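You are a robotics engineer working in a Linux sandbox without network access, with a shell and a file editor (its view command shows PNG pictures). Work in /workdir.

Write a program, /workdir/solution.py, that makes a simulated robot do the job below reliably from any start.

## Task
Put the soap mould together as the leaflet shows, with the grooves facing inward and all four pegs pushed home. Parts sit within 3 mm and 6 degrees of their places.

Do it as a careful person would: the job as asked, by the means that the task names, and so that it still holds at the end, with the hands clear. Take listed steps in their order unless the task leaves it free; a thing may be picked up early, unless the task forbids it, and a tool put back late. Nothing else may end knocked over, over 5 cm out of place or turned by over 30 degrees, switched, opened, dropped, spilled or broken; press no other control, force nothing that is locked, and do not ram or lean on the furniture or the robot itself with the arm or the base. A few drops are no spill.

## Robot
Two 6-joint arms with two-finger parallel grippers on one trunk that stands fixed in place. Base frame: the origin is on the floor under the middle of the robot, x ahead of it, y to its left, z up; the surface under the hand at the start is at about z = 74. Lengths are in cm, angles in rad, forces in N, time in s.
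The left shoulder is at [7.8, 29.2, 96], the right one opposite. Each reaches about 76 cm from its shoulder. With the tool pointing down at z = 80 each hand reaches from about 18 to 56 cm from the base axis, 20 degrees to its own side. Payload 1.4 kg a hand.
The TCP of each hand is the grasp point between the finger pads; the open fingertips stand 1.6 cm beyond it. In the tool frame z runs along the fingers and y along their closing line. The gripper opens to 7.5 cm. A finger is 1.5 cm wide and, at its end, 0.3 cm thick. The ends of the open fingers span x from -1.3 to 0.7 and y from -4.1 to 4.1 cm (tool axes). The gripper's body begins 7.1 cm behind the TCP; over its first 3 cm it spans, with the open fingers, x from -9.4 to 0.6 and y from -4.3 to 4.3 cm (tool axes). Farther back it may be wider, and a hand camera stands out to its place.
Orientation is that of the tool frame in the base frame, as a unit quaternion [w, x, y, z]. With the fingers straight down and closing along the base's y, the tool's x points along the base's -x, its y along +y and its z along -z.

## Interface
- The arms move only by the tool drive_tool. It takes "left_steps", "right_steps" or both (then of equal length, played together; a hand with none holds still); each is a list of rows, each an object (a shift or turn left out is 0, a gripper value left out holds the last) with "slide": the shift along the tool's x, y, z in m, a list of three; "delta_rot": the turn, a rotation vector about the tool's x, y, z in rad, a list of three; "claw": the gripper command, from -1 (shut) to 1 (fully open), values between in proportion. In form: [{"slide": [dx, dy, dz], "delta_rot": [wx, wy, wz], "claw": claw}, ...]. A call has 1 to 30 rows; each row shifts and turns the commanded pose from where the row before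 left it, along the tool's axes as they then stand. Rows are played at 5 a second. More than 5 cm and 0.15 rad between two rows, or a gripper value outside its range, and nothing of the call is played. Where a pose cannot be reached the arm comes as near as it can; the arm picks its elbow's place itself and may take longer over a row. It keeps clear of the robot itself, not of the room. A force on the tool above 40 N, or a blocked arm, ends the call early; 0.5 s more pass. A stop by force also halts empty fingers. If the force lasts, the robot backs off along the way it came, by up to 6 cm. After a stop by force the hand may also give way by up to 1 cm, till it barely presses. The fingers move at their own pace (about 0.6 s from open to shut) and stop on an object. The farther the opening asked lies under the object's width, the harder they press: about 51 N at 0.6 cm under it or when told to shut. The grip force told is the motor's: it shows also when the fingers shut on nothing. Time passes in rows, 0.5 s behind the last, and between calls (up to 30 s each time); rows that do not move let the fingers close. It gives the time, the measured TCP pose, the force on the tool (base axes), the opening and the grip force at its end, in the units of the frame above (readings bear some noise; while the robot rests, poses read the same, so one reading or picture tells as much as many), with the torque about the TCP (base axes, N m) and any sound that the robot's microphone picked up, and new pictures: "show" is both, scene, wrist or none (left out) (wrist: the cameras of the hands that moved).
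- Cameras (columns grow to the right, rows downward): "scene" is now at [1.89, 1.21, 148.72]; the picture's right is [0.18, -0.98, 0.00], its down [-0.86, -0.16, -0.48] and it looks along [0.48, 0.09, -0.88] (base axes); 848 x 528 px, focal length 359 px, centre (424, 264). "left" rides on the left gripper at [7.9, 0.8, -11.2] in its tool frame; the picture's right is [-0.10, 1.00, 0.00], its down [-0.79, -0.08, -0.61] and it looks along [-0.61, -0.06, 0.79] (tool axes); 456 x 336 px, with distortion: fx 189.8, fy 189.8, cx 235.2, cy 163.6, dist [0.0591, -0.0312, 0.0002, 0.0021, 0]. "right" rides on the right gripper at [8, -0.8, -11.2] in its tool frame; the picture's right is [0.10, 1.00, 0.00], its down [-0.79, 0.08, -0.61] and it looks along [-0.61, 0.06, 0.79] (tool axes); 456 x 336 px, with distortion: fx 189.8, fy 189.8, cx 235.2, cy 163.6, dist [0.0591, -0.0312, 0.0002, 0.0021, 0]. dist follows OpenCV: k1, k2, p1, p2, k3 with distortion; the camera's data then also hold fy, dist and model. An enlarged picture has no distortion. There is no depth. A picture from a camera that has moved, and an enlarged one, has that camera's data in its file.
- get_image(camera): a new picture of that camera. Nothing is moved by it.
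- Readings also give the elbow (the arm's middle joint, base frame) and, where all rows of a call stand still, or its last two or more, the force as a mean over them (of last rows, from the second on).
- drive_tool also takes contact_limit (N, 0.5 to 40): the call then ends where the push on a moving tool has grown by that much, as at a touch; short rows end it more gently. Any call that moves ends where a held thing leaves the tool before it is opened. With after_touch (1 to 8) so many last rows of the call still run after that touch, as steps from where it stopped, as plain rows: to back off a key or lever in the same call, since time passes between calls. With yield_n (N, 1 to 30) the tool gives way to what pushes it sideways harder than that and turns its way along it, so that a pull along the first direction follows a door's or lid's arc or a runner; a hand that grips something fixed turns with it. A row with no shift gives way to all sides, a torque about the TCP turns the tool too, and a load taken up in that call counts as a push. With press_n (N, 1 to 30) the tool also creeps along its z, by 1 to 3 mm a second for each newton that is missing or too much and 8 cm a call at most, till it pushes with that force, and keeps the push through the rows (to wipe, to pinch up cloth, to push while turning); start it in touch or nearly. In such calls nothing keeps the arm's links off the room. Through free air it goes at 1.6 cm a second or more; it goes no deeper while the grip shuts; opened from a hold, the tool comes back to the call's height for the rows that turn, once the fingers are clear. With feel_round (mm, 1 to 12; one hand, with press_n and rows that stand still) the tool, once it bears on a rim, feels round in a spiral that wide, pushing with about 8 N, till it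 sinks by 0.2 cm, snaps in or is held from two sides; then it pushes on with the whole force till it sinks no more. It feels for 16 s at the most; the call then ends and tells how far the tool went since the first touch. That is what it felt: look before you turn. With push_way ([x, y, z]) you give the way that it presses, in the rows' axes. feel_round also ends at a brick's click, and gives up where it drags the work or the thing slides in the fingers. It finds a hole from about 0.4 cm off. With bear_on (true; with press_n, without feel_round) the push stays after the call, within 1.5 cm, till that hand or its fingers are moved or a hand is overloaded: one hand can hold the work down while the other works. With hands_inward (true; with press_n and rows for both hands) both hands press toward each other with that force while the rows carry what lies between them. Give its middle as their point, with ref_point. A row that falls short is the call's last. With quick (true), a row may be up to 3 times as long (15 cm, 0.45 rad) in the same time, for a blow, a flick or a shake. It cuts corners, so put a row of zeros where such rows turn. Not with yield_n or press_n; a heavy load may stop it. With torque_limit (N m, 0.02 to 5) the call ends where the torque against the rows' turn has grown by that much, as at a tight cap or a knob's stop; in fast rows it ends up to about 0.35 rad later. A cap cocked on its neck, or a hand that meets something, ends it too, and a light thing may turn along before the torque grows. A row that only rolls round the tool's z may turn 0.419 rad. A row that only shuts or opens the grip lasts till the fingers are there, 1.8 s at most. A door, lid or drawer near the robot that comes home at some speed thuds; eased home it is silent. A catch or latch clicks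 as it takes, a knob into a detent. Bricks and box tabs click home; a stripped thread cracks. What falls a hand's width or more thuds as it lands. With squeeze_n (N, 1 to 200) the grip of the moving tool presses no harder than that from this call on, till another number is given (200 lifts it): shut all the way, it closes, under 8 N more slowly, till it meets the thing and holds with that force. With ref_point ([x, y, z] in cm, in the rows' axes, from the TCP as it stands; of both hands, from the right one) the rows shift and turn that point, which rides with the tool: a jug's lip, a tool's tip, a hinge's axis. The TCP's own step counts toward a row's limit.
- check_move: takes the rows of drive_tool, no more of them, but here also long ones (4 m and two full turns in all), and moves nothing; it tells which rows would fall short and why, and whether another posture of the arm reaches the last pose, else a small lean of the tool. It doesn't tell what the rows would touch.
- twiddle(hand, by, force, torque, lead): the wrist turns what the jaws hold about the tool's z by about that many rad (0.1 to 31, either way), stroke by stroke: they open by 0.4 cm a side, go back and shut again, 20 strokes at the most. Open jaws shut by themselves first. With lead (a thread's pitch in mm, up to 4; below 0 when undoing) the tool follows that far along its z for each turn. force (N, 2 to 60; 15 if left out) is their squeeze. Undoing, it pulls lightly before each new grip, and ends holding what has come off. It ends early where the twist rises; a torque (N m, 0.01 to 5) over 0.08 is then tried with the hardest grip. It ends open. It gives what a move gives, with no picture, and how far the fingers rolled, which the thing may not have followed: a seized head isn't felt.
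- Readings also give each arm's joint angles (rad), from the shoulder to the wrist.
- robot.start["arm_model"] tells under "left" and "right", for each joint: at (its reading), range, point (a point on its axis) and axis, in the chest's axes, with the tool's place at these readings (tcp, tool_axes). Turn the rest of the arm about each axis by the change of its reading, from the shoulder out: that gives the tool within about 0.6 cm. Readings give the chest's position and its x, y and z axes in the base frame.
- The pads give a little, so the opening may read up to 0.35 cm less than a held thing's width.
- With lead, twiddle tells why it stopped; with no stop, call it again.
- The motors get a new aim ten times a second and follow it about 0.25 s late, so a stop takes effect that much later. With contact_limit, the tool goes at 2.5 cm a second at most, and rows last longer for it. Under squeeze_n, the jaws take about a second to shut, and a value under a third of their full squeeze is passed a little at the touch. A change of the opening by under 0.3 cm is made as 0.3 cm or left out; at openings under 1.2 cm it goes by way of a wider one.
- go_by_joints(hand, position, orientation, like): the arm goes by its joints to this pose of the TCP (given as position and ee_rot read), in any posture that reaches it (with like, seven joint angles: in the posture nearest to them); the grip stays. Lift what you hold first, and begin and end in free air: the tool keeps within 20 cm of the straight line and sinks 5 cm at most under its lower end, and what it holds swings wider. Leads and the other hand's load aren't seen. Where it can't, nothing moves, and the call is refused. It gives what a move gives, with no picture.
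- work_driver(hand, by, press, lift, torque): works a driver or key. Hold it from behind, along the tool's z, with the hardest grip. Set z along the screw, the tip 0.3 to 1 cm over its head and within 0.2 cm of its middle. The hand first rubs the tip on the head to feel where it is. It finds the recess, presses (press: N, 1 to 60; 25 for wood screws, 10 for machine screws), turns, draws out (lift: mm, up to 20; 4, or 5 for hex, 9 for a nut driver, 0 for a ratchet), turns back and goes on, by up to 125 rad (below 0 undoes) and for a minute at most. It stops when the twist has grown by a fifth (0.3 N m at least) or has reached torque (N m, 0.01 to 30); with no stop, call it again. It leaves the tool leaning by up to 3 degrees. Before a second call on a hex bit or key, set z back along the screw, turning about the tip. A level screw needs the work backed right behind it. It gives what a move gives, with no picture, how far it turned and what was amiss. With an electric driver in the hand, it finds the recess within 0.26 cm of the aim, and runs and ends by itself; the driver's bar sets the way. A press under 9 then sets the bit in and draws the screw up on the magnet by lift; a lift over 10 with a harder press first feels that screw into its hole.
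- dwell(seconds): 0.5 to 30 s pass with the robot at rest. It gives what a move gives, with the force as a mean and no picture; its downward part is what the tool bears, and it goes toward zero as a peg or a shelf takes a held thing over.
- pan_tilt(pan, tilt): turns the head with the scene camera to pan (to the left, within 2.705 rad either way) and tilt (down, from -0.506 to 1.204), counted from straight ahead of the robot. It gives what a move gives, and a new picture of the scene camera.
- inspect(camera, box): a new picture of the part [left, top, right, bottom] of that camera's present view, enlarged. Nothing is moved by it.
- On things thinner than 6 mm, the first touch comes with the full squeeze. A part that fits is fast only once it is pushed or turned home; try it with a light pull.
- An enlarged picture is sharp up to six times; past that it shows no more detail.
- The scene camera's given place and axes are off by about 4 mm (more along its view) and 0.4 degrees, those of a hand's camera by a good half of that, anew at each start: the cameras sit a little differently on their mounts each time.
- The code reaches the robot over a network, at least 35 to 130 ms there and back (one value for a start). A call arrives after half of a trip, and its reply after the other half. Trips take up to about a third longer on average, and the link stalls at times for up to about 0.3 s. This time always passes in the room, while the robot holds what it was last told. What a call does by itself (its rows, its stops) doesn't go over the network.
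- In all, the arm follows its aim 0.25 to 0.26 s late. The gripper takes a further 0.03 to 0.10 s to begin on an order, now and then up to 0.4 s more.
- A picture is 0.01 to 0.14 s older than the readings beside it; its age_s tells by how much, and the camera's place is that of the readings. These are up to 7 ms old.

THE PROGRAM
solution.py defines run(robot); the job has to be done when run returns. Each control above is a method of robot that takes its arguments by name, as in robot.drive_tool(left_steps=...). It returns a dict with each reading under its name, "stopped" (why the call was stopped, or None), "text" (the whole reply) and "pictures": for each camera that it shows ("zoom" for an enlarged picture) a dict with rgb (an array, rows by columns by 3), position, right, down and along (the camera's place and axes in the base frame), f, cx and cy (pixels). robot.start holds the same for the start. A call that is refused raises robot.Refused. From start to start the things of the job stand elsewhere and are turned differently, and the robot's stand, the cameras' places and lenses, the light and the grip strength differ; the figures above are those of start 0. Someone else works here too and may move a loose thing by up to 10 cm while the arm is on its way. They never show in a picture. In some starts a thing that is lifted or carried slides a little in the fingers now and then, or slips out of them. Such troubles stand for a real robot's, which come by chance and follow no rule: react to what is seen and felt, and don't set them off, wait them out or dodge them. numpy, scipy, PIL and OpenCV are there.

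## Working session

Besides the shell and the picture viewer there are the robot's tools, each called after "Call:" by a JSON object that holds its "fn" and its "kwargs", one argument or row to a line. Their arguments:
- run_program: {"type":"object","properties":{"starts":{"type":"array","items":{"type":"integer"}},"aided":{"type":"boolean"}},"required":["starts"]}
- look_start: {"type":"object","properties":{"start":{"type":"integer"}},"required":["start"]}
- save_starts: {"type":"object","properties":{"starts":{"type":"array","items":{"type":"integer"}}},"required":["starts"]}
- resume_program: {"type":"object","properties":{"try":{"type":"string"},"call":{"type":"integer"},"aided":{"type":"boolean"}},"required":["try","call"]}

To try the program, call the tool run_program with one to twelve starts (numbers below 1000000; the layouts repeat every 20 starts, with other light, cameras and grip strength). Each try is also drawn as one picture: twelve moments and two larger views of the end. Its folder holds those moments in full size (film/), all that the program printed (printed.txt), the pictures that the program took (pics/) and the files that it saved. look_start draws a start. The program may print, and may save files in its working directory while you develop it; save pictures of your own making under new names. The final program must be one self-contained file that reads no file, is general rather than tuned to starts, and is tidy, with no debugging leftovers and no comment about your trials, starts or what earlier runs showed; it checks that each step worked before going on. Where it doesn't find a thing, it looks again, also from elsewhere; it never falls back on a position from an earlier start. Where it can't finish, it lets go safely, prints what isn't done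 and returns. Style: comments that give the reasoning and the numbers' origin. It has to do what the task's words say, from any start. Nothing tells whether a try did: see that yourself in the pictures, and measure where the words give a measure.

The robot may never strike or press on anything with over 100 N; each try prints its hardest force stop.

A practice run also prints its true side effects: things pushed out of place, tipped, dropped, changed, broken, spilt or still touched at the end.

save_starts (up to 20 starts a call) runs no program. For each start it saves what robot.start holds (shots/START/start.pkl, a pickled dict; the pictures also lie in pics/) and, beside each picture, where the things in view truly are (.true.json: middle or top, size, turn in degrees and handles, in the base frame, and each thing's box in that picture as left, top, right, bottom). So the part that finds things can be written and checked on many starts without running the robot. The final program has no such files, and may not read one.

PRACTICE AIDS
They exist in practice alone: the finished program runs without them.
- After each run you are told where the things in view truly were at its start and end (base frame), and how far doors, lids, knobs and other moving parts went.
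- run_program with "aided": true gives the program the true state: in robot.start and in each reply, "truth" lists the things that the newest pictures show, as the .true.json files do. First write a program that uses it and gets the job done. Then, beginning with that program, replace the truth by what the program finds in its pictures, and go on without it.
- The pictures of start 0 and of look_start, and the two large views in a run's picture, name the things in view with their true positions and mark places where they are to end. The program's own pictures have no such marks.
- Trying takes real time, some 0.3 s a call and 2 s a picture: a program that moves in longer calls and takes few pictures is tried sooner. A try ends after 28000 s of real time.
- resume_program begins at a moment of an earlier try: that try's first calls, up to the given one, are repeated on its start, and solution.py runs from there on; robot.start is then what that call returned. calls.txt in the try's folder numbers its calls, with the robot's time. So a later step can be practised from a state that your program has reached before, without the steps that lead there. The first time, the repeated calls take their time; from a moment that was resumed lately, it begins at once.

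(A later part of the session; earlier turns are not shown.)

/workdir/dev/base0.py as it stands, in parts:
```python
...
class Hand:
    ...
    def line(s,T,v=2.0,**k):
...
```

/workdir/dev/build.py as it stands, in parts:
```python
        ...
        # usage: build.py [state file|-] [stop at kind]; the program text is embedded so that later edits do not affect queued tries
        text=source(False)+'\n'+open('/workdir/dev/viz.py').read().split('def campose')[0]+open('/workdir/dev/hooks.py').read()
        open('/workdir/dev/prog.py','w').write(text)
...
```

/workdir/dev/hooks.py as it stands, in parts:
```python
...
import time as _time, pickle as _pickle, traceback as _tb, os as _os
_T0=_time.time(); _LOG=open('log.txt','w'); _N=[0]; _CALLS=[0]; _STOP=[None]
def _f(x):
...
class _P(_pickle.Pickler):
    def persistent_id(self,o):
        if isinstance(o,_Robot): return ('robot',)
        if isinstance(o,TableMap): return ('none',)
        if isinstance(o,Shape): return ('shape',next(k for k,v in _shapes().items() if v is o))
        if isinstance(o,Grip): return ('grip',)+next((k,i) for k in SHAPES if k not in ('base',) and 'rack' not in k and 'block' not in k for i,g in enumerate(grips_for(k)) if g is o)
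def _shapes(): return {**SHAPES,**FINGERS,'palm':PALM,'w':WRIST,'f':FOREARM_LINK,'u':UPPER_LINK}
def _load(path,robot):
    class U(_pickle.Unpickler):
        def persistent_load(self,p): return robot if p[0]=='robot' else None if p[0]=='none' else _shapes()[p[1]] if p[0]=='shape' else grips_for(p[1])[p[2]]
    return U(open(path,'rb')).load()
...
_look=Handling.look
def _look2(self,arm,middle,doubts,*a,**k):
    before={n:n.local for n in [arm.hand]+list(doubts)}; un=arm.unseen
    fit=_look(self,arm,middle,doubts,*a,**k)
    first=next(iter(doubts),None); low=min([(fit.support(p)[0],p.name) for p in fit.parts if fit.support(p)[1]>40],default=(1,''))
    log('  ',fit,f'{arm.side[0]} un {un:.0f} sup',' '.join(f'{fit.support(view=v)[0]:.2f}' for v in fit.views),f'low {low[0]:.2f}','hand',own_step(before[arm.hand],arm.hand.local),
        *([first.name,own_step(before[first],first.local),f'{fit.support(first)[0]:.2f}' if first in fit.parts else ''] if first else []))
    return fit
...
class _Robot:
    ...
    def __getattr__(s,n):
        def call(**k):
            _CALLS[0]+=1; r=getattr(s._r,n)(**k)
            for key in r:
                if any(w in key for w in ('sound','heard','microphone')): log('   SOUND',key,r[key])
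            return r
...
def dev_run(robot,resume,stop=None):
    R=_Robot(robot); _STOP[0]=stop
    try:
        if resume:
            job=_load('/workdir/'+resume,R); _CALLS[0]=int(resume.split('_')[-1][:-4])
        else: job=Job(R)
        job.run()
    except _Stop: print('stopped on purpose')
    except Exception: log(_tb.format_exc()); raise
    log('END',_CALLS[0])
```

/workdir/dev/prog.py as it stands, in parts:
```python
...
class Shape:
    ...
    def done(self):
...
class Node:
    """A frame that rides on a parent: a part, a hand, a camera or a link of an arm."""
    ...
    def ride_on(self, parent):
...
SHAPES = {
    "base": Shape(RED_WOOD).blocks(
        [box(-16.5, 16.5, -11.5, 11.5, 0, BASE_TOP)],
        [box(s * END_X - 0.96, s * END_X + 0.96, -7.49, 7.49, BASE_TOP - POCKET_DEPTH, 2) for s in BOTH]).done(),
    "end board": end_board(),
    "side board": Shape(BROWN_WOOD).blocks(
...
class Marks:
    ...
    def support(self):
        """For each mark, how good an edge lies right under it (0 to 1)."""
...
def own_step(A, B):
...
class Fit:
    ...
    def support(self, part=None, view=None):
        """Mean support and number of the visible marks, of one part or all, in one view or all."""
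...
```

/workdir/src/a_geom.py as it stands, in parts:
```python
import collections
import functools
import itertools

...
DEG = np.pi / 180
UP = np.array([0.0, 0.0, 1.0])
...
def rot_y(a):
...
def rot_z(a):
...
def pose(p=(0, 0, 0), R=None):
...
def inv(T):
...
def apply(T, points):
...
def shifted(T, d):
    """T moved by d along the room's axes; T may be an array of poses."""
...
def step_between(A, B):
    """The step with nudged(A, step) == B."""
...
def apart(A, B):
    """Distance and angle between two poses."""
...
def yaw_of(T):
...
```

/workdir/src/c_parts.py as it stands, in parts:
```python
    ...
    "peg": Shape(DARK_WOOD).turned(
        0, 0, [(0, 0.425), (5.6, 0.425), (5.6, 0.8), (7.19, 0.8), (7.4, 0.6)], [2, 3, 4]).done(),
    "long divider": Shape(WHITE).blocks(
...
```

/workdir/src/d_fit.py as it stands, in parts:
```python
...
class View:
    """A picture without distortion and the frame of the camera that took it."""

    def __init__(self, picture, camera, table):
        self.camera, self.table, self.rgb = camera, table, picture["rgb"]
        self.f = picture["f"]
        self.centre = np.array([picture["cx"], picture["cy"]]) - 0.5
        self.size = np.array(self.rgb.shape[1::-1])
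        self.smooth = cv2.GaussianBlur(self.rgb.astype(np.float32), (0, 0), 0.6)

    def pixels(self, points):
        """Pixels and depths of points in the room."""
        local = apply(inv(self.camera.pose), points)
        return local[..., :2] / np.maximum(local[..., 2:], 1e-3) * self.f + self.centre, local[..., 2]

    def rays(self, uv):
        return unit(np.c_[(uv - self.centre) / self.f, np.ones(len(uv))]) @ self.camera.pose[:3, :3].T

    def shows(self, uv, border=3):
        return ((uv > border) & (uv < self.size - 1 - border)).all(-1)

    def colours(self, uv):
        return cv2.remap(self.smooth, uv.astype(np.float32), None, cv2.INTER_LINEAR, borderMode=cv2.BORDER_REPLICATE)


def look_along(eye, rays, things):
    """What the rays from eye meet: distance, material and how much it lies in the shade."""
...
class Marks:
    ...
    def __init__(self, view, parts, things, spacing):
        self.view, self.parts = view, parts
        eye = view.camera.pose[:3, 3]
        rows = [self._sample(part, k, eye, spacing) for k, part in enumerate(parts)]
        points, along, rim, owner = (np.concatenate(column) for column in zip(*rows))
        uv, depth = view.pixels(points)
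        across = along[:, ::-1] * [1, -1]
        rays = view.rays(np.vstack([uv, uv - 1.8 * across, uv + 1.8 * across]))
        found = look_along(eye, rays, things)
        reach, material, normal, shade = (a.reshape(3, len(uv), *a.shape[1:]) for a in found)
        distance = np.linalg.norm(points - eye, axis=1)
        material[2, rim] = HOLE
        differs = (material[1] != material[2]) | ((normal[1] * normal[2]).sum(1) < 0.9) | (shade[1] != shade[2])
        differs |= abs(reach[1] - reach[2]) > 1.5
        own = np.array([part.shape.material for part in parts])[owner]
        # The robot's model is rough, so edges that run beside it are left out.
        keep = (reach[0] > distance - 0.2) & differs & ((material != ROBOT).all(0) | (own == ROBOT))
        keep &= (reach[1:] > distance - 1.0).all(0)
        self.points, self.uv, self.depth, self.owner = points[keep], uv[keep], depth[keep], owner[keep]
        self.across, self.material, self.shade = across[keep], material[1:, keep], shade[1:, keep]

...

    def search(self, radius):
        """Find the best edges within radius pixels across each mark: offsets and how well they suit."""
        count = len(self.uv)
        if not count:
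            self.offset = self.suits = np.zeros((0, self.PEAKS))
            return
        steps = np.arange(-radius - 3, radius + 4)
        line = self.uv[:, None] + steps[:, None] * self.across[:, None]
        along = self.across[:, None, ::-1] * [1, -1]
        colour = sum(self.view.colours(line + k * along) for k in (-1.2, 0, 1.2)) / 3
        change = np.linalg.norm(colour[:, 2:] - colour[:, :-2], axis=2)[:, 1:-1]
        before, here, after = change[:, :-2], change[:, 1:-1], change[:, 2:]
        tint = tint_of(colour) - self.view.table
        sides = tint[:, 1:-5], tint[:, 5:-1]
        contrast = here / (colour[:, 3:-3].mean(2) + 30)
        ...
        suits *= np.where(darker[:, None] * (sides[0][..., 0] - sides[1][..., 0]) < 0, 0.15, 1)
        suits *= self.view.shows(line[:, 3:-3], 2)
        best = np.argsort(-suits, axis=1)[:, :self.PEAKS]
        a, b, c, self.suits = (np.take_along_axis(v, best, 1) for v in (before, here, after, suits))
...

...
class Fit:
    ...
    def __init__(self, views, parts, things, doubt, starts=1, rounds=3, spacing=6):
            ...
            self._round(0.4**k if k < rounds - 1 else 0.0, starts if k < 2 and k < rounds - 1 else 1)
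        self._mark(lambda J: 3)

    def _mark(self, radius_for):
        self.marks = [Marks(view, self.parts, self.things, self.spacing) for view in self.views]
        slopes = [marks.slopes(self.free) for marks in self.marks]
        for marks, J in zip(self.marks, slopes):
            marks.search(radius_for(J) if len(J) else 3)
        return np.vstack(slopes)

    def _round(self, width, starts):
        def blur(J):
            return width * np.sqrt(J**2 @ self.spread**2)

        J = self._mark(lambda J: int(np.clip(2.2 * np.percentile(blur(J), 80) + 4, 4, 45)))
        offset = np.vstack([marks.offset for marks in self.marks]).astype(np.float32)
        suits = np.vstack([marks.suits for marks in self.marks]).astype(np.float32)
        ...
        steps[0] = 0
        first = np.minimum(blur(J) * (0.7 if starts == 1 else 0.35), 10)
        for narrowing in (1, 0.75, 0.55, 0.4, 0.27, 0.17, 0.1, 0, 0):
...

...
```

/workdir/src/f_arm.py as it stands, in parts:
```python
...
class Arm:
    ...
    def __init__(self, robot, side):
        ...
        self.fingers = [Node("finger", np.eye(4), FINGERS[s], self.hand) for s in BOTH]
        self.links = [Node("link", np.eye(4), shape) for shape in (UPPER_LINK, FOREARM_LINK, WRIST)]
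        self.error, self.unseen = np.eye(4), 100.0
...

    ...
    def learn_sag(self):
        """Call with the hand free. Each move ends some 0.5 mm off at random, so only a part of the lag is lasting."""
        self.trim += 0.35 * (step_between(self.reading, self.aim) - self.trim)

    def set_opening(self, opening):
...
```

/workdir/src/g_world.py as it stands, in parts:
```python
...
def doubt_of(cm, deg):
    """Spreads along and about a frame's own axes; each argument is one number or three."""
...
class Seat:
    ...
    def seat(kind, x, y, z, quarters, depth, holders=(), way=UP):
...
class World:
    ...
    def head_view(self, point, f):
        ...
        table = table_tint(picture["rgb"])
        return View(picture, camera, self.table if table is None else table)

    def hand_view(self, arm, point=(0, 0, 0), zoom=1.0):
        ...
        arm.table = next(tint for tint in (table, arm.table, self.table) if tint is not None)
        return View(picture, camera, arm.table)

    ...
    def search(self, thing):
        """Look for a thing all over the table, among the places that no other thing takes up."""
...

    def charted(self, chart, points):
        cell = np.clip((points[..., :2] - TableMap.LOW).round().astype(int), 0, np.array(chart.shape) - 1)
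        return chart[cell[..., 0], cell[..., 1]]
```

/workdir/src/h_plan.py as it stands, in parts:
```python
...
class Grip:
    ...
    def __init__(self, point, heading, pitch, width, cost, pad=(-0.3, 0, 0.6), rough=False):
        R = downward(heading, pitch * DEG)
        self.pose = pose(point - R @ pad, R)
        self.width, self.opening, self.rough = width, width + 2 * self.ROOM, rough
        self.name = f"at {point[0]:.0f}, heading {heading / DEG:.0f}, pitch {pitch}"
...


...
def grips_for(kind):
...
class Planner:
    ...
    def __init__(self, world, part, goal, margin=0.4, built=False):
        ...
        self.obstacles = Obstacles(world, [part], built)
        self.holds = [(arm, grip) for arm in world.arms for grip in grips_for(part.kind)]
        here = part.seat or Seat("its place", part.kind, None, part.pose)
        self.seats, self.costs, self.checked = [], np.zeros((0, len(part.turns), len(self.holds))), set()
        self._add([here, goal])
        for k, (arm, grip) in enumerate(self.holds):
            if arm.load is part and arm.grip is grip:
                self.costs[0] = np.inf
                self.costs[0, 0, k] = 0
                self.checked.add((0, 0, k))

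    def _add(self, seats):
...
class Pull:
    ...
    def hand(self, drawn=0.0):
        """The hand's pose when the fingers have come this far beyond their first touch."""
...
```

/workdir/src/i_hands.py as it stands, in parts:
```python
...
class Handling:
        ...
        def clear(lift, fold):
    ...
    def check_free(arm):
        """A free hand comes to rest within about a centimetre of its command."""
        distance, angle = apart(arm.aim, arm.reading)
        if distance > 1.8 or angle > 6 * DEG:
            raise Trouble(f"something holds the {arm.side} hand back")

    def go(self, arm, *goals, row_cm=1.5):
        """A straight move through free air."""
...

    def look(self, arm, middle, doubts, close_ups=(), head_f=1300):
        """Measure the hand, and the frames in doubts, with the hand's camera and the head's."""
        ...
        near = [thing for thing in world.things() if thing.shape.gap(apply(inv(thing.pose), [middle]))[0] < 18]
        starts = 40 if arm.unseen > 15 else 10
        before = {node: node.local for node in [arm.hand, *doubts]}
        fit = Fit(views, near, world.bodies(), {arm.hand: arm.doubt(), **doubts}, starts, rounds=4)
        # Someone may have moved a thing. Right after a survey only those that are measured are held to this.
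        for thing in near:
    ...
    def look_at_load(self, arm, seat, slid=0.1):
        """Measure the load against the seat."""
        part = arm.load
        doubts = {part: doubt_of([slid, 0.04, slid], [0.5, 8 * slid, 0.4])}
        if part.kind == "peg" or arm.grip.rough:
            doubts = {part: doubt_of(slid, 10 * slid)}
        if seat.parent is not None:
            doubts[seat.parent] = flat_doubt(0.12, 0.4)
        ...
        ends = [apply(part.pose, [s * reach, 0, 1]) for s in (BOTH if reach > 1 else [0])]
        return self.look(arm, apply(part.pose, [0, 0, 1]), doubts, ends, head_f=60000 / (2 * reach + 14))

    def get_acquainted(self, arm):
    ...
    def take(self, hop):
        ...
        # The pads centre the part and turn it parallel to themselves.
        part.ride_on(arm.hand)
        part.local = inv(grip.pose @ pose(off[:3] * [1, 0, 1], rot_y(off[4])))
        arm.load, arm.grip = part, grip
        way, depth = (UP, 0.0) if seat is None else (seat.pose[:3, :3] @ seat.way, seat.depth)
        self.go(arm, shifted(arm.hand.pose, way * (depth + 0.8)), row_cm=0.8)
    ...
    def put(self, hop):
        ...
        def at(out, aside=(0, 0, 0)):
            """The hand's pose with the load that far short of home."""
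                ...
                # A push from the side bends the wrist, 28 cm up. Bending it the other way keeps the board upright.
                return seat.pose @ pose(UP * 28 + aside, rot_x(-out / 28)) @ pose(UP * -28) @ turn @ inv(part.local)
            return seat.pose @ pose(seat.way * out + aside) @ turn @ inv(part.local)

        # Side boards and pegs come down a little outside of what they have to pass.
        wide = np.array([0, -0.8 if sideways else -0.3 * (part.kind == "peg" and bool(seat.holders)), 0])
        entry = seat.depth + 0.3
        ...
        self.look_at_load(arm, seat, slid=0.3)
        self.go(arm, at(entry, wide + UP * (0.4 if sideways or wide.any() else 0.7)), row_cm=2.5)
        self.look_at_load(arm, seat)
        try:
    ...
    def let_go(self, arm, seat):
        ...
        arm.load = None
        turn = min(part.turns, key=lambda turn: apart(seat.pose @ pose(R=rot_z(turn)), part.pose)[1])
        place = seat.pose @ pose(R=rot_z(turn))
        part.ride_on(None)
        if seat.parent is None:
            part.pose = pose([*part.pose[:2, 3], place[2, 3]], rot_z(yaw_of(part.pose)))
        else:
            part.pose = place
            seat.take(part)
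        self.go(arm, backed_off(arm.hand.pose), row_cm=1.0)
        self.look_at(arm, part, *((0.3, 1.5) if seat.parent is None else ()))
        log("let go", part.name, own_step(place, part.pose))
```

```bash
cd /workdir && awk '/^ 638 HOP/{f=1} /^ 763 HOP/{f=0} f' runs/013_start0/log.txt | cut -c1-190 | head -50
```

```text
 638 HOP peg 2 right at 0, heading 0, pitch 25 -> peg at (-13, -9) 5.54 1
 641    move l 16 gap 2.96 by [-17.06 28.62 12.79] lag [-0.17 -0.15  0.12 | 0.4  0.2  0.5] F [-1, -1, -1] 
 644    move r 25 open 3.0 gap 2.96 by [46.03 30.68 -11.63] lag [ 0.04  0.01  0.24 |-0.1 -0.1  0.1] F [-2, 0, 1] 
 646    look 45 r un 204 sup 0.66 0.66 low 0.58 hand [ 0.16 -1.04 -0.40 |-0.9  1.0  0.4] peg block [ 0.01 -0.01  0.00 | 0.0  0.0 -0.0] 0.70
 646    move r 2 gap 2.96 by [0.27 1.10 -3.08] lag [ 0.09 -0.05  0.24 | 0.1  0.0 -0.0] F [0, 0, 2] 
 648    look 46 r un 3 sup 0.64 0.65 low 0.55 hand [ 0.02 -0.05 -0.01 | 0.0  0.0  0.1] peg block [ 0.00  0.00  0.00 | 0.0 -0.0 -0.0] 0.67
 649    move r 4 gap 2.96 by [0.77 0.15 -3.25] lag [-0.02 -0.05  0.14 |-0.0  0.2 -0.1] F [-2, -1, 0] 
 650    look 47 r un 3 sup 0.60 0.64 low 0.39 hand [ 0.05 -0.08 -0.00 | 0.0  0.0  0.0] peg block [-0.00  0.00  0.00 |-0.0 -0.0  0.0] 0.68
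 651    move r 2 open 0.0 gap 1.46 by [0.02 0.05 -0.14] lag [ 0.05 -0.15  0.04 |-0.0 -0.2 -0.1] F [1, 1, 3] 
 653    move r 5 gap 1.46 by [0.08 0.04 3.02] lag [ 0.08 -0.02 -0.06 |-0.2 -0.1  0.0] F [-1, 1, -1] 
 658    move r 17 gap 1.46 by [-10.87 27.76 6.68] lag [ 0.07 -0.04  0.29 | 0.1 -0.1  0.4] F [0, 0, -1] 
 660    look 48 r un 34 sup 0.51 0.60 0.53 low 0.37 hand [ 0.56  0.72  0.15 | 0.4  0.4 -0.4] peg 2 [ 0.05 -0.04  0.07 |-0.3 -0.6 -0.0] 0.37
 662    move r 2 gap 1.46 by [0.50 -0.68 -4.10] lag [ 0.93  0.37  1.08 | 1.1 -2.8 -0.1] F [2, 2, 9] 
 664 missing end board 2 0.10 137 look 49
 664 TROUBLE the end board 2 is not where it was
 664 STATE 583 open ['peg at (-13, -9)'] 2
 676    move r 37 gap 1.46 by [-38.20 -59.16 10.42] lag [ 0.11 -0.18  0.15 |-0.2  0.1  0.1] F [0, -2, 0] 
 680 STATE 591 open ['peg at (-13, -9)'] 2
 680 HOP peg 2 right at 0, heading 0, pitch 25 -> peg at (-13, -9) 4.44 1
 691    move r 34 gap 1.46 by [37.37 58.57 -6.37] lag [-0.16 -0.14  0.14 |-0.3  0.2 -0.1] F [-3, -2, -1] 
 693    look 50 r un 228 sup 0.50 0.47 0.54 low 0.25 hand [-0.15 -0.10 -0.16 | 0.7 -0.9 -0.4] peg 2 [ 0.12 -0.10  0.15 |-0.8 -0.2 -0.1] 0.25
 695    move r 3 gap 1.46 by [0.15 0.27 -5.76] lag [ 0.39  0.23  0.56 | 0.7 -1.1 -0.2] F [2, 1, 6] 
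 697    look 51 r un 6 sup 0.53 0.39 0.45 low 0.23 hand [-0.05 -0.12 -0.07 | 0.2 -0.1 -0.0] peg 2 [ 0.05 -0.04  0.04 |-0.3  0.1 -0.0] 0.23
 700    move r 2 gap 1.46 by [-0.74 -0.13 -1.08] lag [ 0.69  0.43  0.94 | 1.4 -1.9  0.1] F [2, 1, 7] 
 702    look 52 r un 1 sup 0.55 0.40 0.46 low 0.23 hand [-0.04 -0.20 -0.02 | 0.1 -0.1  0.2] peg 2 [ 0.02 -0.01  0.04 |-0.4 -0.1  0.0] 0.23
 707    move r 4 gap 1.45 by [-0.88 -0.30 -1.87] lag [ 0.99  0.43  0.82 | 1.4 -2.7 -0.2] F [0, -1, 0] 
 709    look 53 r un 1 sup 0.57 0.47 0.50 low 0.22 hand [ 0.05 -0.07  0.00 | 0.0  0.1  0.0] peg 2 [ 0.01  0.05  0.04 | 0.8 -0.1  0.0] 0.22
 709 stage 1 2.93 short 3.83 [-1.34 -0.51 -0.28 | 1.5 -2.8 -0.7] [0.50 -1.10 0.50]
 712    move r 2 gap 1.45 by [-1.03 -0.40 0.02] lag [ 1.00  0.30  0.30 | 0.4 -2.7 -0.0] F [3, 1, -1] 
 716    move r 4 gap 1.45 by [-1.38 -0.42 -1.25] lag [ 1.37  0.35  0.68 | 0.7 -3.6 -0.2] F [3, 1, 2] 
 717    look 54 r un 1 sup 0.57 0.45 0.50 low 0.22 hand [ 0.06 -0.04  0.02 | 0.1  0.1 -0.0] peg 2 [ 0.01  0.03  0.00 | 0.2  0.1  0.0] 0.22
 717 stage 1 2.93 short 3.52 [-1.03 -0.65 -0.10 | 1.6 -2.4 -0.5] [2.70 1.00 1.50]
 721    move r 2 gap 1.45 by [-1.33 -0.27 0.22] lag [ 1.26  0.24  0.42 | 0.4 -3.5 -0.2] F [6, 3, 0] 
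 725    move r 4 gap 1.45 by [-1.60 -0.30 -1.38] lag [ 1.63  0.27  0.57 | 0.5 -4.0  0.1] F [-1, -3, -1] 
 726    look 55 r un 2 sup 0.58 0.46 0.50 low 0.24 hand [-0.04 -0.04  0.01 | 0.0 -0.1 -0.0] peg 2 [-0.01 -0.00  0.04 | 0.3 -0.2  0.0] 0.24
 726 stage 1 2.93 short 3.38 [-0.96 -0.66  0.02 | 1.4 -1.6 -0.9] [-1.10 -2.60 -0.80]
 729    move r 2 gap 1.45 by [-1.76 -0.29 0.24] lag [ 1.61  0.25  0.31 | 0.4 -4.3  0.2] F [2, 0, -2] 
 732    move r 4 gap 1.45 by [-1.96 -0.29 -1.19] lag [ 2.00  0.28  0.65 | 0.6 -5.2  0.3] F [5, 2, 0] 
 734    look 56 r un 1 sup 0.58 0.46 0.50 low 0.25 hand [-0.01 -0.02  0.01 | 0.1 -0.0  0.0] peg 2 [ 0.03  0.01 -0.02 |-0.2  0.3  0.0] 0.25
 734 stage 1 2.93 short 3.38 [-0.82 -0.67 -0.05 | 1.1 -2.3 -0.9] [4.70 1.60 0.40]
 737    move r 2 gap 1.45 by [-1.95 -0.32 0.22] lag [ 1.81  0.32  0.46 | 0.6 -4.6  0.2] F [4, 0, -2] 
 741    move r 4 gap 1.45 by [-2.10 -0.37 -1.38] lag [ 1.54  0.18  0.36 | 0.5 -4.0  0.4] F [3, 1, 0] 
 743 missing base 0.18 87 look 57
 746    move r 2 gap 1.45 by [-1.56 -0.11 0.99] lag [ 1.36  0.11  0.21 | 0.3 -3.6  0.3] F [3, 1, -3] 
 746 TROUBLE the base is not where it was
 746 STATE 629 open ['peg at (-13, -9)'] 2
 759    move r 36 gap 1.45 by [-36.83 -58.71 12.02] lag [ 0.12 -0.16  0.24 |-0.2 -0.2  0.3] F [0, 2, -1] 
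 763 STATE 637 open ['peg at (-13, -9)'] 2
```

View /workdir/runs/013_start0/look049.jpg

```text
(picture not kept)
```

```bash
cd /workdir && cat > dev/two.py <<'E'
import sys,cv2,numpy as np
run=sys.argv[1]; ims=[]
for k in sys.argv[2:]:
    im=cv2.imread(f'/workdir/runs/{run}/look{int(k):03d}.jpg'); h=im.shape[0]
    z=im[338:674,:456] if h>600 else im[:336,:456]
    ims.append(np.hstack([im[:336,:456],z,cv2.resize(im[:528,460:1308],(540,336),interpolation=cv2.INTER_AREA)]))
cv2.imwrite('/workdir/tmp/a.png',np.vstack(ims))
E
python dev/two.py 013_start0 48 51 53 57
```

```text
(no output)
```

View /workdir/tmp/a.png

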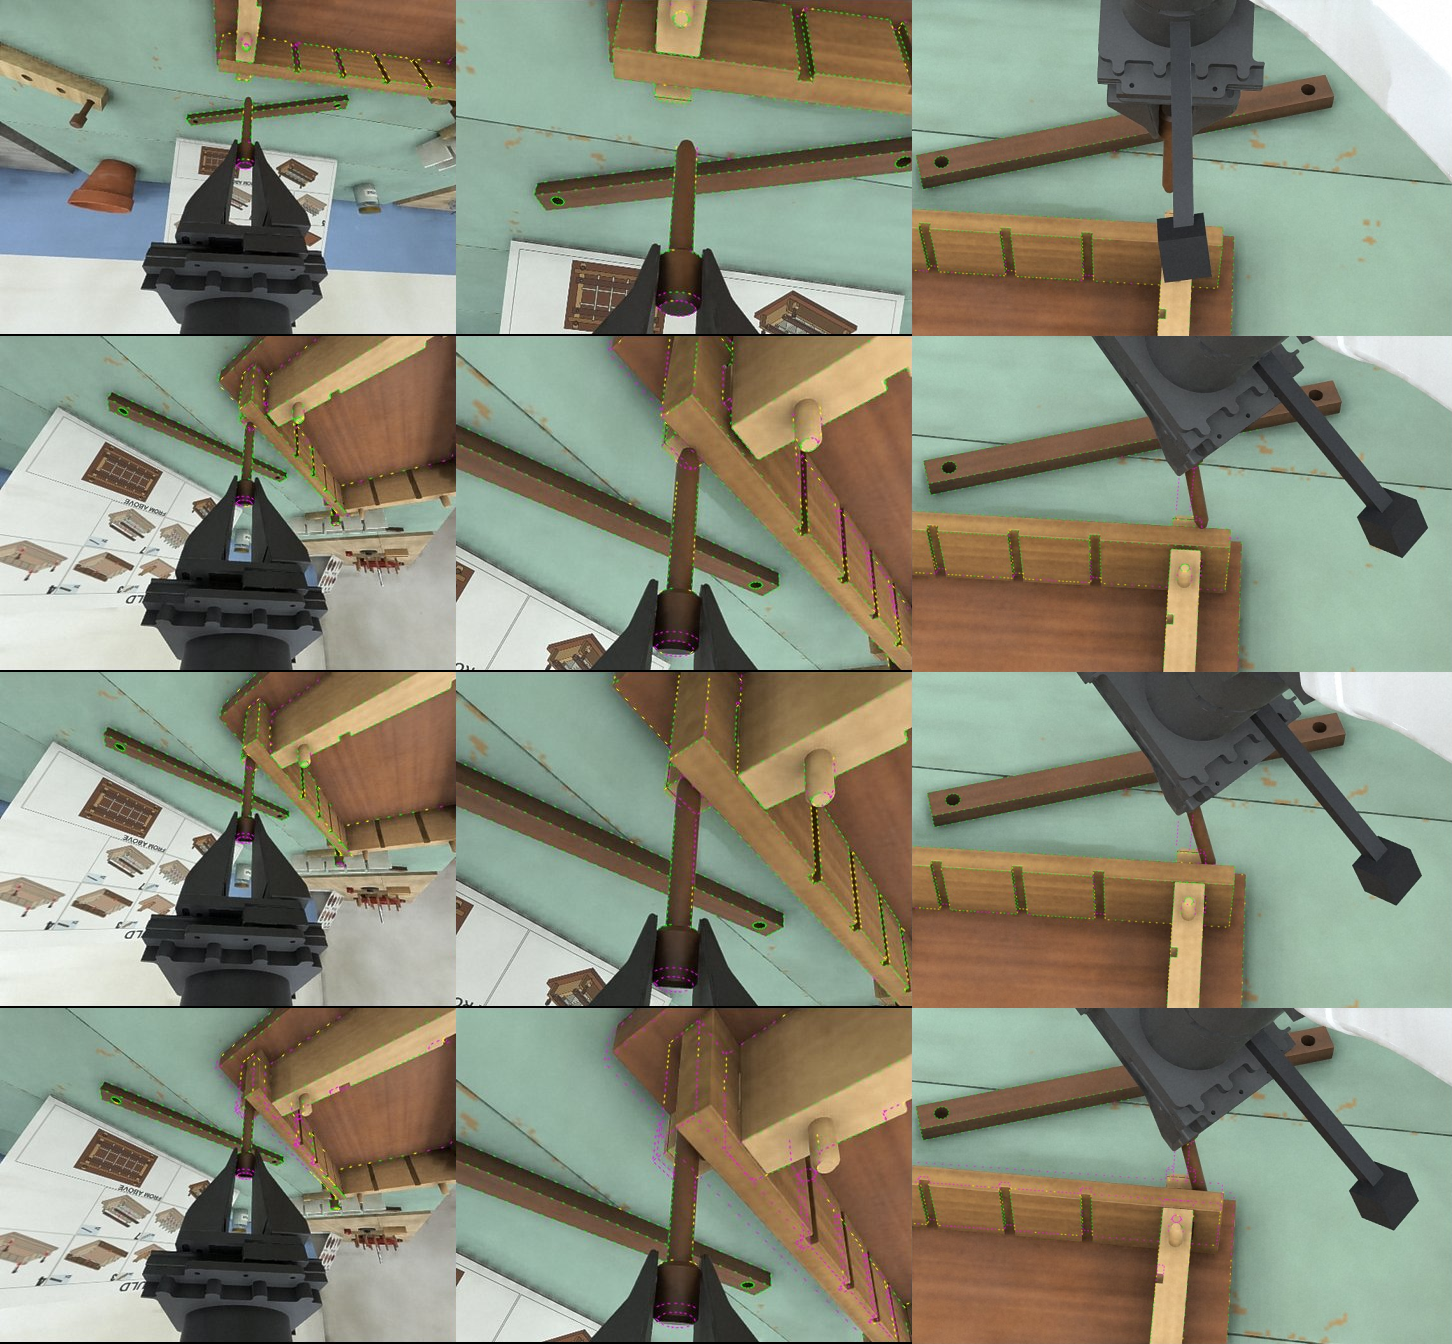

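```bash
cd /workdir && python - <<'E'
import cv2,numpy as np,json,glob
fs=sorted(glob.glob('runs/013_start0/pics/*.png')); print(len(fs),fs[:8],fs[-3:])
a=cv2.imread('runs/013_start0/look048.jpg')[338:674,:456][120:330,160:300]
b=cv2.imread('runs/013_start0/look051.jpg')[:528,460:1308][150:360,380:520]
c=cv2.imread('runs/013_start0/look014.jpg'); print(c.shape)
top=np.hstack([cv2.resize(x,None,fx=3,fy=3,interpolation=cv2.INTER_CUBIC) for x in (a,b)])
c=cv2.resize(c,None,fx=840/c.shape[1]*1.5,fy=840/c.shape[1]*1.5)
out=np.zeros((630+c.shape[0],max(840,c.shape[1]),3),np.uint8); out[:630,:840]=top; out[630:,:c.shape[1]]=c
cv2.imwrite('tmp/a.png',out)
E
```

```text
377 ['runs/013_start0/pics/1002_zoom.png', 'runs/013_start0/pics/1003_zoom.png', 'runs/013_start0/pics/1004_zoom.png', 'runs/013_start0/pics/1005_zoom.png', 'runs/013_start0/pics/1006_zoom.png', 'runs/013_start0/pics/1007_zoom.png', 'runs/013_start0/pics/1010_zoom.png', 'runs/013_start0/pics/1011_zoom.png'] ['runs/013_start0/pics/994_zoom.png', 'runs/013_start0/pics/998_zoom.png', 'runs/013_start0/pics/999_zoom.png']
(528, 1312, 3)
```

View /workdir/tmp/a.png

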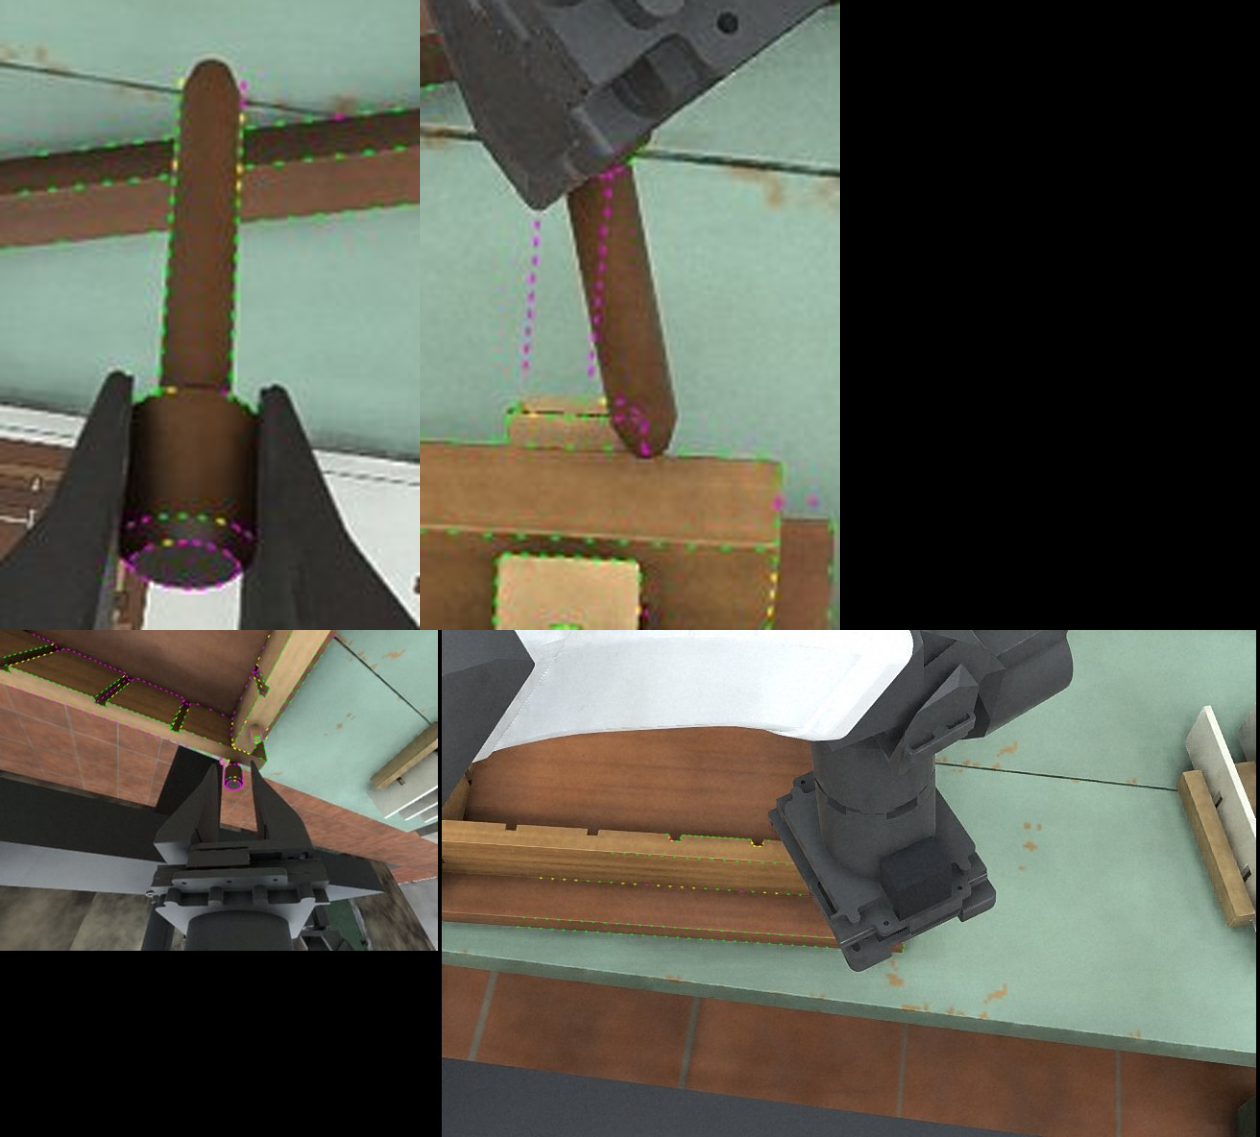

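```bash
cd /workdir && python - <<'E'
def sub(p,*pairs):
    s=open(p).read()
    for a,b in zip(pairs[::2],pairs[1::2]):
        assert s.count(a)==1,(p,a,s.count(a))
        s=s.replace(a,b)
    open(p,'w').write(s)
open('dev/ed.py','w').write('''def sub(p,*pairs):
    p='/workdir/'+p; s=open(p).read()
    for a,b in zip(pairs[::2],pairs[1::2]):
        assert s.count(a)==1,(p,a,s.count(a))
        s=s.replace(a,b)
    open(p,'w').write(s)
''')
sub('src/c_parts.py','''0, 0, [(0, 0.425), (5.6, 0.425), (5.6, 0.8), (7.19, 0.8), (7.4, 0.6)], [2, 3, 4]).done(),''',
 '''0, 0, [(0, 0.24), (0.55, 0.425), (5.6, 0.425), (5.6, 0.8), (7.19, 0.8), (7.4, 0.6)], [0, 3, 5]).done(),''')
sub('src/d_fit.py',
'''    """A picture without distortion and the frame of the camera that took it."""

    def __init__(self, picture, camera, table):
        self.camera, self.table, self.rgb = camera, table, picture["rgb"]
''','''    """A picture without distortion and the frame of the camera that took it. `table` is the tint of the table top,
    and `bare` tells at which points of its plane that is to be expected."""

    def __init__(self, picture, camera, table, bare):
        self.camera, self.table, self.bare, self.rgb = camera, table, bare, picture["rgb"]
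''',
'''        found = look_along(eye, rays, things)
''','''        found = reach, material, _, _ = look_along(eye, rays, things)
        material[(material == TABLE) & ~view.bare(eye + rays * np.minimum(reach, 200)[:, None])] = UNKNOWN
''',
'''    def search(self, radius):
        """Find the best edges within radius pixels across each mark: offsets and how well they suit."""
        count = len(self.uv)
        if not count:
            self.offset = self.suits = np.zeros((0, self.PEAKS))
            return
''','''    def search(self, radii):
        """Find the best edges within so many pixels across each mark: offsets and how well they suit."""
        if not len(radii):
            self.offset = self.suits = np.zeros((0, self.PEAKS))
            return
        radius = int(radii.max())
''',
'''        suits *= self.view.shows(line[:, 3:-3], 2)
''','''        suits *= self.view.shows(line[:, 3:-3], 2) & (abs(steps[3:-3]) <= radii[:, None])
''',
'''        self._mark(lambda J: 3)

    def _mark(self, radius_for):
''','''        self._mark(0.0)

    def _blur(self, J, width):
        """How far each mark may be off, in pixels, when the doubts are narrowed to this share."""
        return width * np.sqrt(J**2 @ self.spread**2)

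    def _mark(self, width):
''',
'''            marks.search(radius_for(J) if len(J) else 3)
''','''            marks.search(np.minimum(2.4 * self._blur(J, width) + 4, 48))
''',
'''        def blur(J):
            return width * np.sqrt(J**2 @ self.spread**2)

        J = self._mark(lambda J: int(np.clip(2.2 * np.percentile(blur(J), 80) + 4, 4, 45)))
''','''        J = self._mark(width)
''',
'''np.minimum(blur(J) *''','''np.minimum(self._blur(J, width) *''')
sub('src/g_world.py',
'''self.table if table is None else table)''','''self.table if table is None else table, self.bare)''',
'''View(picture, camera, arm.table)''','''View(picture, camera, arm.table, self.bare)''',
'''    def charted(self, chart, points):
''','''    def bare(self, points):
        return (self.charted(self.from_edge, points) > 0) & (self.charted(self.from_other, points) > 0)

    def charted(self, chart, points):
''')
E
cat dev/fake.py dev/job0.py dev/plan0.py dev/lib.py; tail -5 runs/013_start0/calls.txt; cat runs/013_start0/pics/1002_zoom.json | head -c 600; ls runs/013_start0/*.pkl
```

```text
from data import *
class Fake:
    def __init__(s,k):
        s.D=load(k); s.start=pickle.load(open(f'/workdir/shots/{k}/start.pkl','rb')); s.tiles=[p for n,p in s.D if n=='tile']; s.i=0
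    def pan_tilt(s,**k): return {'pictures':{'scene':dict(s.D)['scene']}}
    def inspect(s,camera,box):
        s.i+=1; return {'pictures':{'zoom':s.tiles[(s.i-1)%6]}}
def park(W):
    for a in W.arms:
        q=np.array([a.sign*1.35,.1,1.7,1.3,0,0]); a.hand.local=tool_pose(a.side,q)
        for n,f in zip(a.links,arm_frames(a.side,q)): n.local=f
def surveyed(k):
    R=Fake(k); W=World(R); park(W); W.turn_head(); return W,W.survey()
if __name__=='__main__':
  for k in map(int,sys.argv[1:]):
    t0=time.time(); W,(sc,fit)=surveyed(k); tr=truths(dict(W.robot.D)['truth'])
    pairs=[(T,min(W.of_kind(n) or [W.base],key=lambda p:apart(p.pose,T)[0])) for n,T in tr]
    A=np.array([T[:2,3] for T,p in pairs]); B=np.array([p.pose[:2,3] for T,p in pairs]); a,b=A-A.mean(0),B-B.mean(0); th=np.arctan2((a[:,0]*b[:,1]-a[:,1]*b[:,0]).sum(),(a*b).sum())
    e=np.linalg.norm(a@rot_z(th)[:2,:2].T-b,axis=1); ye=[abs(min((wrap(yaw_of(p.pose)+t-yaw_of(T)-th) for t in p.turns),key=abs))/DEG*(p.kind!='peg') for T,p in pairs]
    print(k,' '.join(f'{v:.2f}' for v in sc.values()),'| shift',(B-A).mean(0).round(1),f'max {e.max():.2f} {pairs[e.argmax()][1].name} yaw {max(ye):.1f} {pairs[np.argmax(ye)][1].name} | min sup {min(fit.support(p)[0] for p in W.things()):.2f} {time.time()-t0:.0f}s',np.round([groove_sign(p,W.map.views) for p in W.parts[:4]],2),flush=True)
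    pickle.dump(({p.name:p.local for p in [W.base,W.head]+W.stands+W.parts}),open(f'/workdir/data/w{k}.pkl','wb'))
from plan0 import *
import lib
out=[]
lib.log=lambda *a: out.append(' '.join(f'{x:.1f}' if isinstance(x,float) else str(x) for x in a)) if a[0] in('PULL','PULL base') else None
class Ghost:
    wary=True
    def pull(s,p): p.thing.pose=p.outcome(p.distance)
    def take(s,h):
        if h.part.seat: h.part.seat.release()
    def put(s,h):
        h.part.pose=h.seat.pose@pose(R=rot_z(h.turn)); s.s+=h.arm.side[0].upper()+('*' if h.grip.rough else '')+h.grip.name.split()[-1]
        if h.seat.parent is not None: h.seat.take(h.part)
        s.s+=f':{h.cost:.0f} ' if h.seat is J.busy_with[1] else '>'
for k in map(int,sys.argv[1:]):
    W=restored(k); J=Job(W.robot); J.world=W; J.hands=G=Ghost(); G.s=''; t0=time.time(); out.clear()
    while J.arrange(): pass
    try:
        for i in range(40):
            if not J.open_seats(): break
            n=J.open_seats()[0].kind; J.next_hop()
            if not J.open_seats() or J.open_seats()[0].kind!=n: G.s+='| '
    except Trouble as e: G.s+=str(e)
    print(k,G.s,f'{time.time()-t0:.0f}s',*['\n      '+'; '.join(out)]*bool(out),flush=True)
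from fake import *
def restored(k):
    R=Fake(k); W=World(R); park(W); W.turn_head(); d=pickle.load(open(f'/workdir/data/w{k}.pkl','rb'))
    for p in [W.base,W.head]+W.stands+W.parts: p.local=d[p.name]; p.found=True
    W.map=TableMap([W.head_view(p,1100) for p in W.TILES]); W.levelled=True; W.chart(); return W
if __name__=='__main__':
  for k in map(int,sys.argv[1:]):
    W=restored(k); t0=time.time(); s=f'{k:2d} base {W.base.pose[0,3]:.0f},{W.base.pose[1,3]:.0f}'
    for step in W.steps:
        s+=' |'
        for seat in sorted(step,key=lambda z:-z.pose[1,3] if z.kind in('end board','peg','short divider') else -z.pose[0,3]):
            free=[p for p in W.of_kind(seat.kind) if p.seat not in step]
            R=[r for r in (Planner(W,p,seat).route() for p in free) if r]
            if R:
                r=min(R,key=lambda r:r[0].cost); p=r[0].part; s+=' '+''.join(h.arm.side[0].upper()+('*' if h.grip.rough else '') for h in r)+f'{r[0].cost:.0f}'
            else: p=free[0]; s+=' XX'
            if p.seat: p.seat.release()
            p.pose=seat.pose; seat.take(p)
    print(s,f'{time.time()-t0:.0f}s',flush=True)
import sys,pickle,time,glob,os
sys.path.insert(0,'/workdir/dev')
from mont import mont
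for _f in sorted(glob.glob('/workdir/src/[a-z]_*.py')):
    exec(compile(open(_f).read(),_f,'exec'),globals())
exec(open('/workdir/dev/viz.py').read(),globals())
np.set_printoptions(precision=3,suppress=True,linewidth=170)
def log(*a): pass
968 893.2 s inspect
969 900.3 s drive_tool
970 901.8 s drive_tool
971 901.8 s inspect
972 901.9 s inspect
{"position": [2.4, 0.84, 149.18], "right": [0.1198, -0.9928, 0.0], "down": [-0.8347, -0.1008, -0.5415], "along": [0.5376, 0.0649, -0.8407], "f": 1094.9, "cx": -100.9, "cy": 45.8, "age_s": 0.116}runs/013_start0/state_358.pkl
runs/013_start0/state_404.pkl
runs/013_start0/state_415.pkl
runs/013_start0/state_423.pkl
runs/013_start0/state_463.pkl
runs/013_start0/state_503.pkl
runs/013_start0/state_514.pkl
runs/013_start0/state_522.pkl
runs/013_start0/state_563.pkl
runs/013_start0/state_583.pkl
runs/013_start0/state_591.pkl
runs/013_start0/state_629.pkl
runs/013_start0/state_637.pkl
runs/013_start0/state_732.pkl
runs/013_start0/state_740.pkl
runs/013_start0/state_745.pkl
runs/013_start0/state_753.pkl
runs/013_start0/state_848.pkl
runs/013_start0/state_856.pkl
runs/013_start0/state_887.pkl
runs/013_start0/state_895.pkl
runs/013_start0/state_924.pkl
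runs/013_start0/state_932.pkl
runs/013_start0/state_936.pkl
runs/013_start0/state_944.pkl
runs/013_start0/state_948.pkl
runs/013_start0/state_956.pkl
runs/013_start0/state_960.pkl
runs/013_start0/state_968.pkl
```

```bash
cd /workdir && python - <<'E'
import sys; sys.path.insert(0,'dev')
from ed import sub
sub('src/f_arm.py',
'''        self.links = [Node(''','''        self.grasp = Node("grasp", np.eye(4), parent=self.hand)     # a load rides on this point between the pads
        self.links = [Node(''',
'''        self.trim += 0.35 * (step_between(self.reading, self.aim) - self.trim)
''','''        lag = step_between(self.reading, self.aim)
        if np.linalg.norm(lag[:3]) < 0.7:
            self.trim += 0.35 * (lag - self.trim)
''')
sub('src/h_plan.py',
'''        self.pose = pose(point - R @ pad, R)
''','''        self.pose, self.pad = pose(point - R @ pad, R), pad
''',
'''        self.holds = [(arm, grip) for arm in world.arms for grip in grips_for(part.kind)]
''','''        held = [(arm, arm.grip) for arm in world.arms if arm.load is part]
        self.holds = held + [(arm, grip) for arm in world.arms for grip in grips_for(part.kind)]
''',
'''        for k, (arm, grip) in enumerate(self.holds):
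            if arm.load is part and arm.grip is grip:
                self.costs[0] = np.inf
                self.costs[0, 0, k] = 0
                self.checked.add((0, 0, k))
''','''        if held:
            # The grip that it is held in serves for the first hop, and for no other.
            self.costs[0] = np.inf
            self.costs[0, 0, 0] = 0
            self.checked.add((0, 0, 0))
''')
sub('src/a_geom.py','import collections\n','import collections\nimport copy\n')
sub('src/i_hands.py',
'''        """A free hand comes to rest within about a centimetre of its command."""
        distance, angle = apart(arm.aim, arm.reading)
        if distance > 1.8 or angle > 6 * DEG:
''','''        """A free hand comes to rest within about 4 mm of its command."""
        distance, angle = apart(arm.aim, arm.reading)
        if distance > 1.0 or angle > 3 * DEG:
''',
'''        doubts = {part: doubt_of([slid, 0.04, slid], [0.5, 8 * slid, 0.4])}
        if part.kind == "peg" or arm.grip.rough:
            doubts = {part: doubt_of(slid, 10 * slid)}
''','''        # Between the pads a part can slide and swing; held by a round piece, it swings easily.
        doubts = {arm.grasp: doubt_of([slid, 0.04, slid], [0.5, (22 if part.kind == "peg" else 8) * slid, 0.4])}
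        if arm.grip.rough:
            doubts = {arm.grasp: doubt_of(slid, 12 * slid)}
''',
'''        return self.look(arm, apply(part.pose, [0, 0, 1]), doubts, ends, head_f=60000 / (2 * reach + 14))
''','''        fit = self.look(arm, apply(part.pose, [0, 0, 1]), doubts, ends, head_f=60000 / (2 * reach + 14),
                        starts=40 if slid > 0.1 else 10)
        arm.grip.pose = inv(part.pose) @ arm.hand.pose
        if slid < 0.8 and fit.support(part)[0] < 0.2 * part.plainness:
            self.look_at_load(arm, seat, 0.8)
''',
'''close_ups=(), head_f=1300):''','''close_ups=(), head_f=1300, starts=10):''',
'''        starts = 40 if arm.unseen > 15 else 10
''','',
'''**doubts}, starts, rounds=4)''','''**doubts},
                  40 if arm.unseen > 15 else starts, rounds=4)''',
'''        part.ride_on(arm.hand)
        part.local = inv(grip.pose @ pose(off[:3] * [1, 0, 1], rot_y(off[4])))
        arm.load, arm.grip = part, grip
''','''        arm.load, arm.grip = part, copy.copy(grip)
        arm.grip.pose = grip.pose @ pose(off[:3] * [1, 0, 1], rot_y(off[4]))
        arm.grasp.local = pose(grip.pad)
        part.ride_on(arm.grasp)
        part.pose = arm.hand.pose @ inv(arm.grip.pose)
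''',
'''@ pose(UP * -28) @ turn @ inv(part.local)''','''@ pose(UP * -28) @ turn @ arm.grip.pose''',
'''+ aside) @ turn @ inv(part.local)''','''+ aside) @ turn @ arm.grip.pose''',
'''-0.8 if sideways else -0.3 * (part.kind == "peg" and bool(seat.holders)), 0])''','''-0.7 * (sideways or part.kind == "peg" and bool(seat.holders)), 0])''',
'''        self.go(arm, at(entry, wide + UP * (0.4 if sideways or wide.any() else 0.7)), row_cm=2.5)
''','''        low = at(entry, wide + UP * (0.4 if sideways or wide.any() else 0.7))
        self.go(arm, shifted(low, UP * max(arm.hand.pose[2, 3] - low[2, 3] - 1.5, 0)), low, row_cm=2.0)
''',
'''        turn = min(part.turns, key=lambda turn: apart(seat.pose @ pose(R=rot_z(turn)), part.pose)[1])
        place = seat.pose @ pose(R=rot_z(turn))
        part.ride_on(None)
        if seat.parent is None:
            part.pose = pose([*part.pose[:2, 3], place[2, 3]], rot_z(yaw_of(part.pose)))
        else:
            part.pose = place
''','''        part.ride_on(None)
        if seat.parent is None:
            part.pose = pose([*part.pose[:2, 3], seat.pose[2, 3]], rot_z(yaw_of(part.pose)))
        else:
            part.pose = seat.pose
''',
'''own_step(place, part.pose))''','''own_step(seat.pose, part.pose))''')
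s=open('dev/hooks.py').read()
s=s.replace('''        if isinstance(o,Grip): return ('grip',)+next((k,i) for k in SHAPES if k not in ('base',) and 'rack' not in k and 'block' not in k for i,g in enumerate(grips_for(k)) if g is o)
''','''        if isinstance(o,np.ndarray) and o.ndim==3 and o.dtype==np.uint8: return ('rgb',o.shape)
''').replace("else grips_for(p[1])[p[2]]","else np.zeros(p[1],np.uint8) if p[0]=='rgb' else grips_for(p[1])[p[2]]")
s=s.replace('''    before={n:n.local for n in [arm.hand]+list(doubts)}; un=arm.unseen
    fit=_look(self,arm,middle,doubts,*a,**k)
''','''    before={n:n.local for n in [arm.hand]+list(doubts)}; un=arm.unseen
    f=open(f'pre{_N[0]+1:03d}.pkl','wb'); _P(f).dump((self,arm,middle,doubts,a,k)); _PICS.clear()
    try: fit=_look(self,arm,middle,doubts,*a,**k)
    finally: _pickle.dump([{**p,'rgb':cv2.imencode('.jpg',p['rgb'],[1,95,cv2.IMWRITE_JPEG_SAMPLING_FACTOR,cv2.IMWRITE_JPEG_SAMPLING_FACTOR_444])[1]} for p in _PICS],f); f.close()
''').replace('''            for key in r:
''','''            if n=='inspect': _PICS.append(dict(r['pictures']['zoom']))
            for key in r:
''').replace("_STOP=[None]","_STOP=[None]; _PICS=[]")
s=s.replace("""f'{fit.support(first)[0]:.2f}' if first in fit.parts else ''] if first else []))""","""f'{fit.support(first if first in fit.parts else arm.load)[0]:.2f}' if first in fit.parts or arm.load else ''] if first else []))""")
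s=s.replace('''_CALLS[0]=int(resume.split('_')[-1][:-4])
''','''_CALLS[0]=int(resume.split('_')[-1][:-4])
            for arm in job.world.arms:
                if not hasattr(arm,'grasp'): arm.grasp=Node("grasp", np.eye(4), parent=arm.hand)
''')
open('dev/hooks.py','w').write(s)
E
grep -n "ride_on\|part.local\|\.local" src/i_hands.py src/j_job.py; python dev/build.py runs/012_start0/state_358.pkl; rm -f STOP; python dev/fake.py 0 2>&1 | tail -3
```

```text
src/i_hands.py:105:        before = {node: node.local for node in [arm.hand, *doubts]}
src/i_hands.py:115:                    node.local = local
src/i_hands.py:159:            arm.camera.local = arm.mount
src/i_hands.py:161:            log("mount", own_step(arm.mount, arm.camera.local), *fit.support(), fit)
src/i_hands.py:162:            arm.hand.pose = seen_at @ inv(arm.camera.local)
src/i_hands.py:204:        arm.grasp.local = pose(grip.pad)
src/i_hands.py:205:        part.ride_on(arm.grasp)
src/i_hands.py:309:        part.ride_on(None)
src/j_job.py:59:                arm.load.ride_on(None)
    t0=time.time(); W,(sc,fit)=surveyed(k); tr=truths(dict(W.robot.D)['truth'])
                      ^^^^^^^^
TypeError: cannot unpack non-iterable NoneType object
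```

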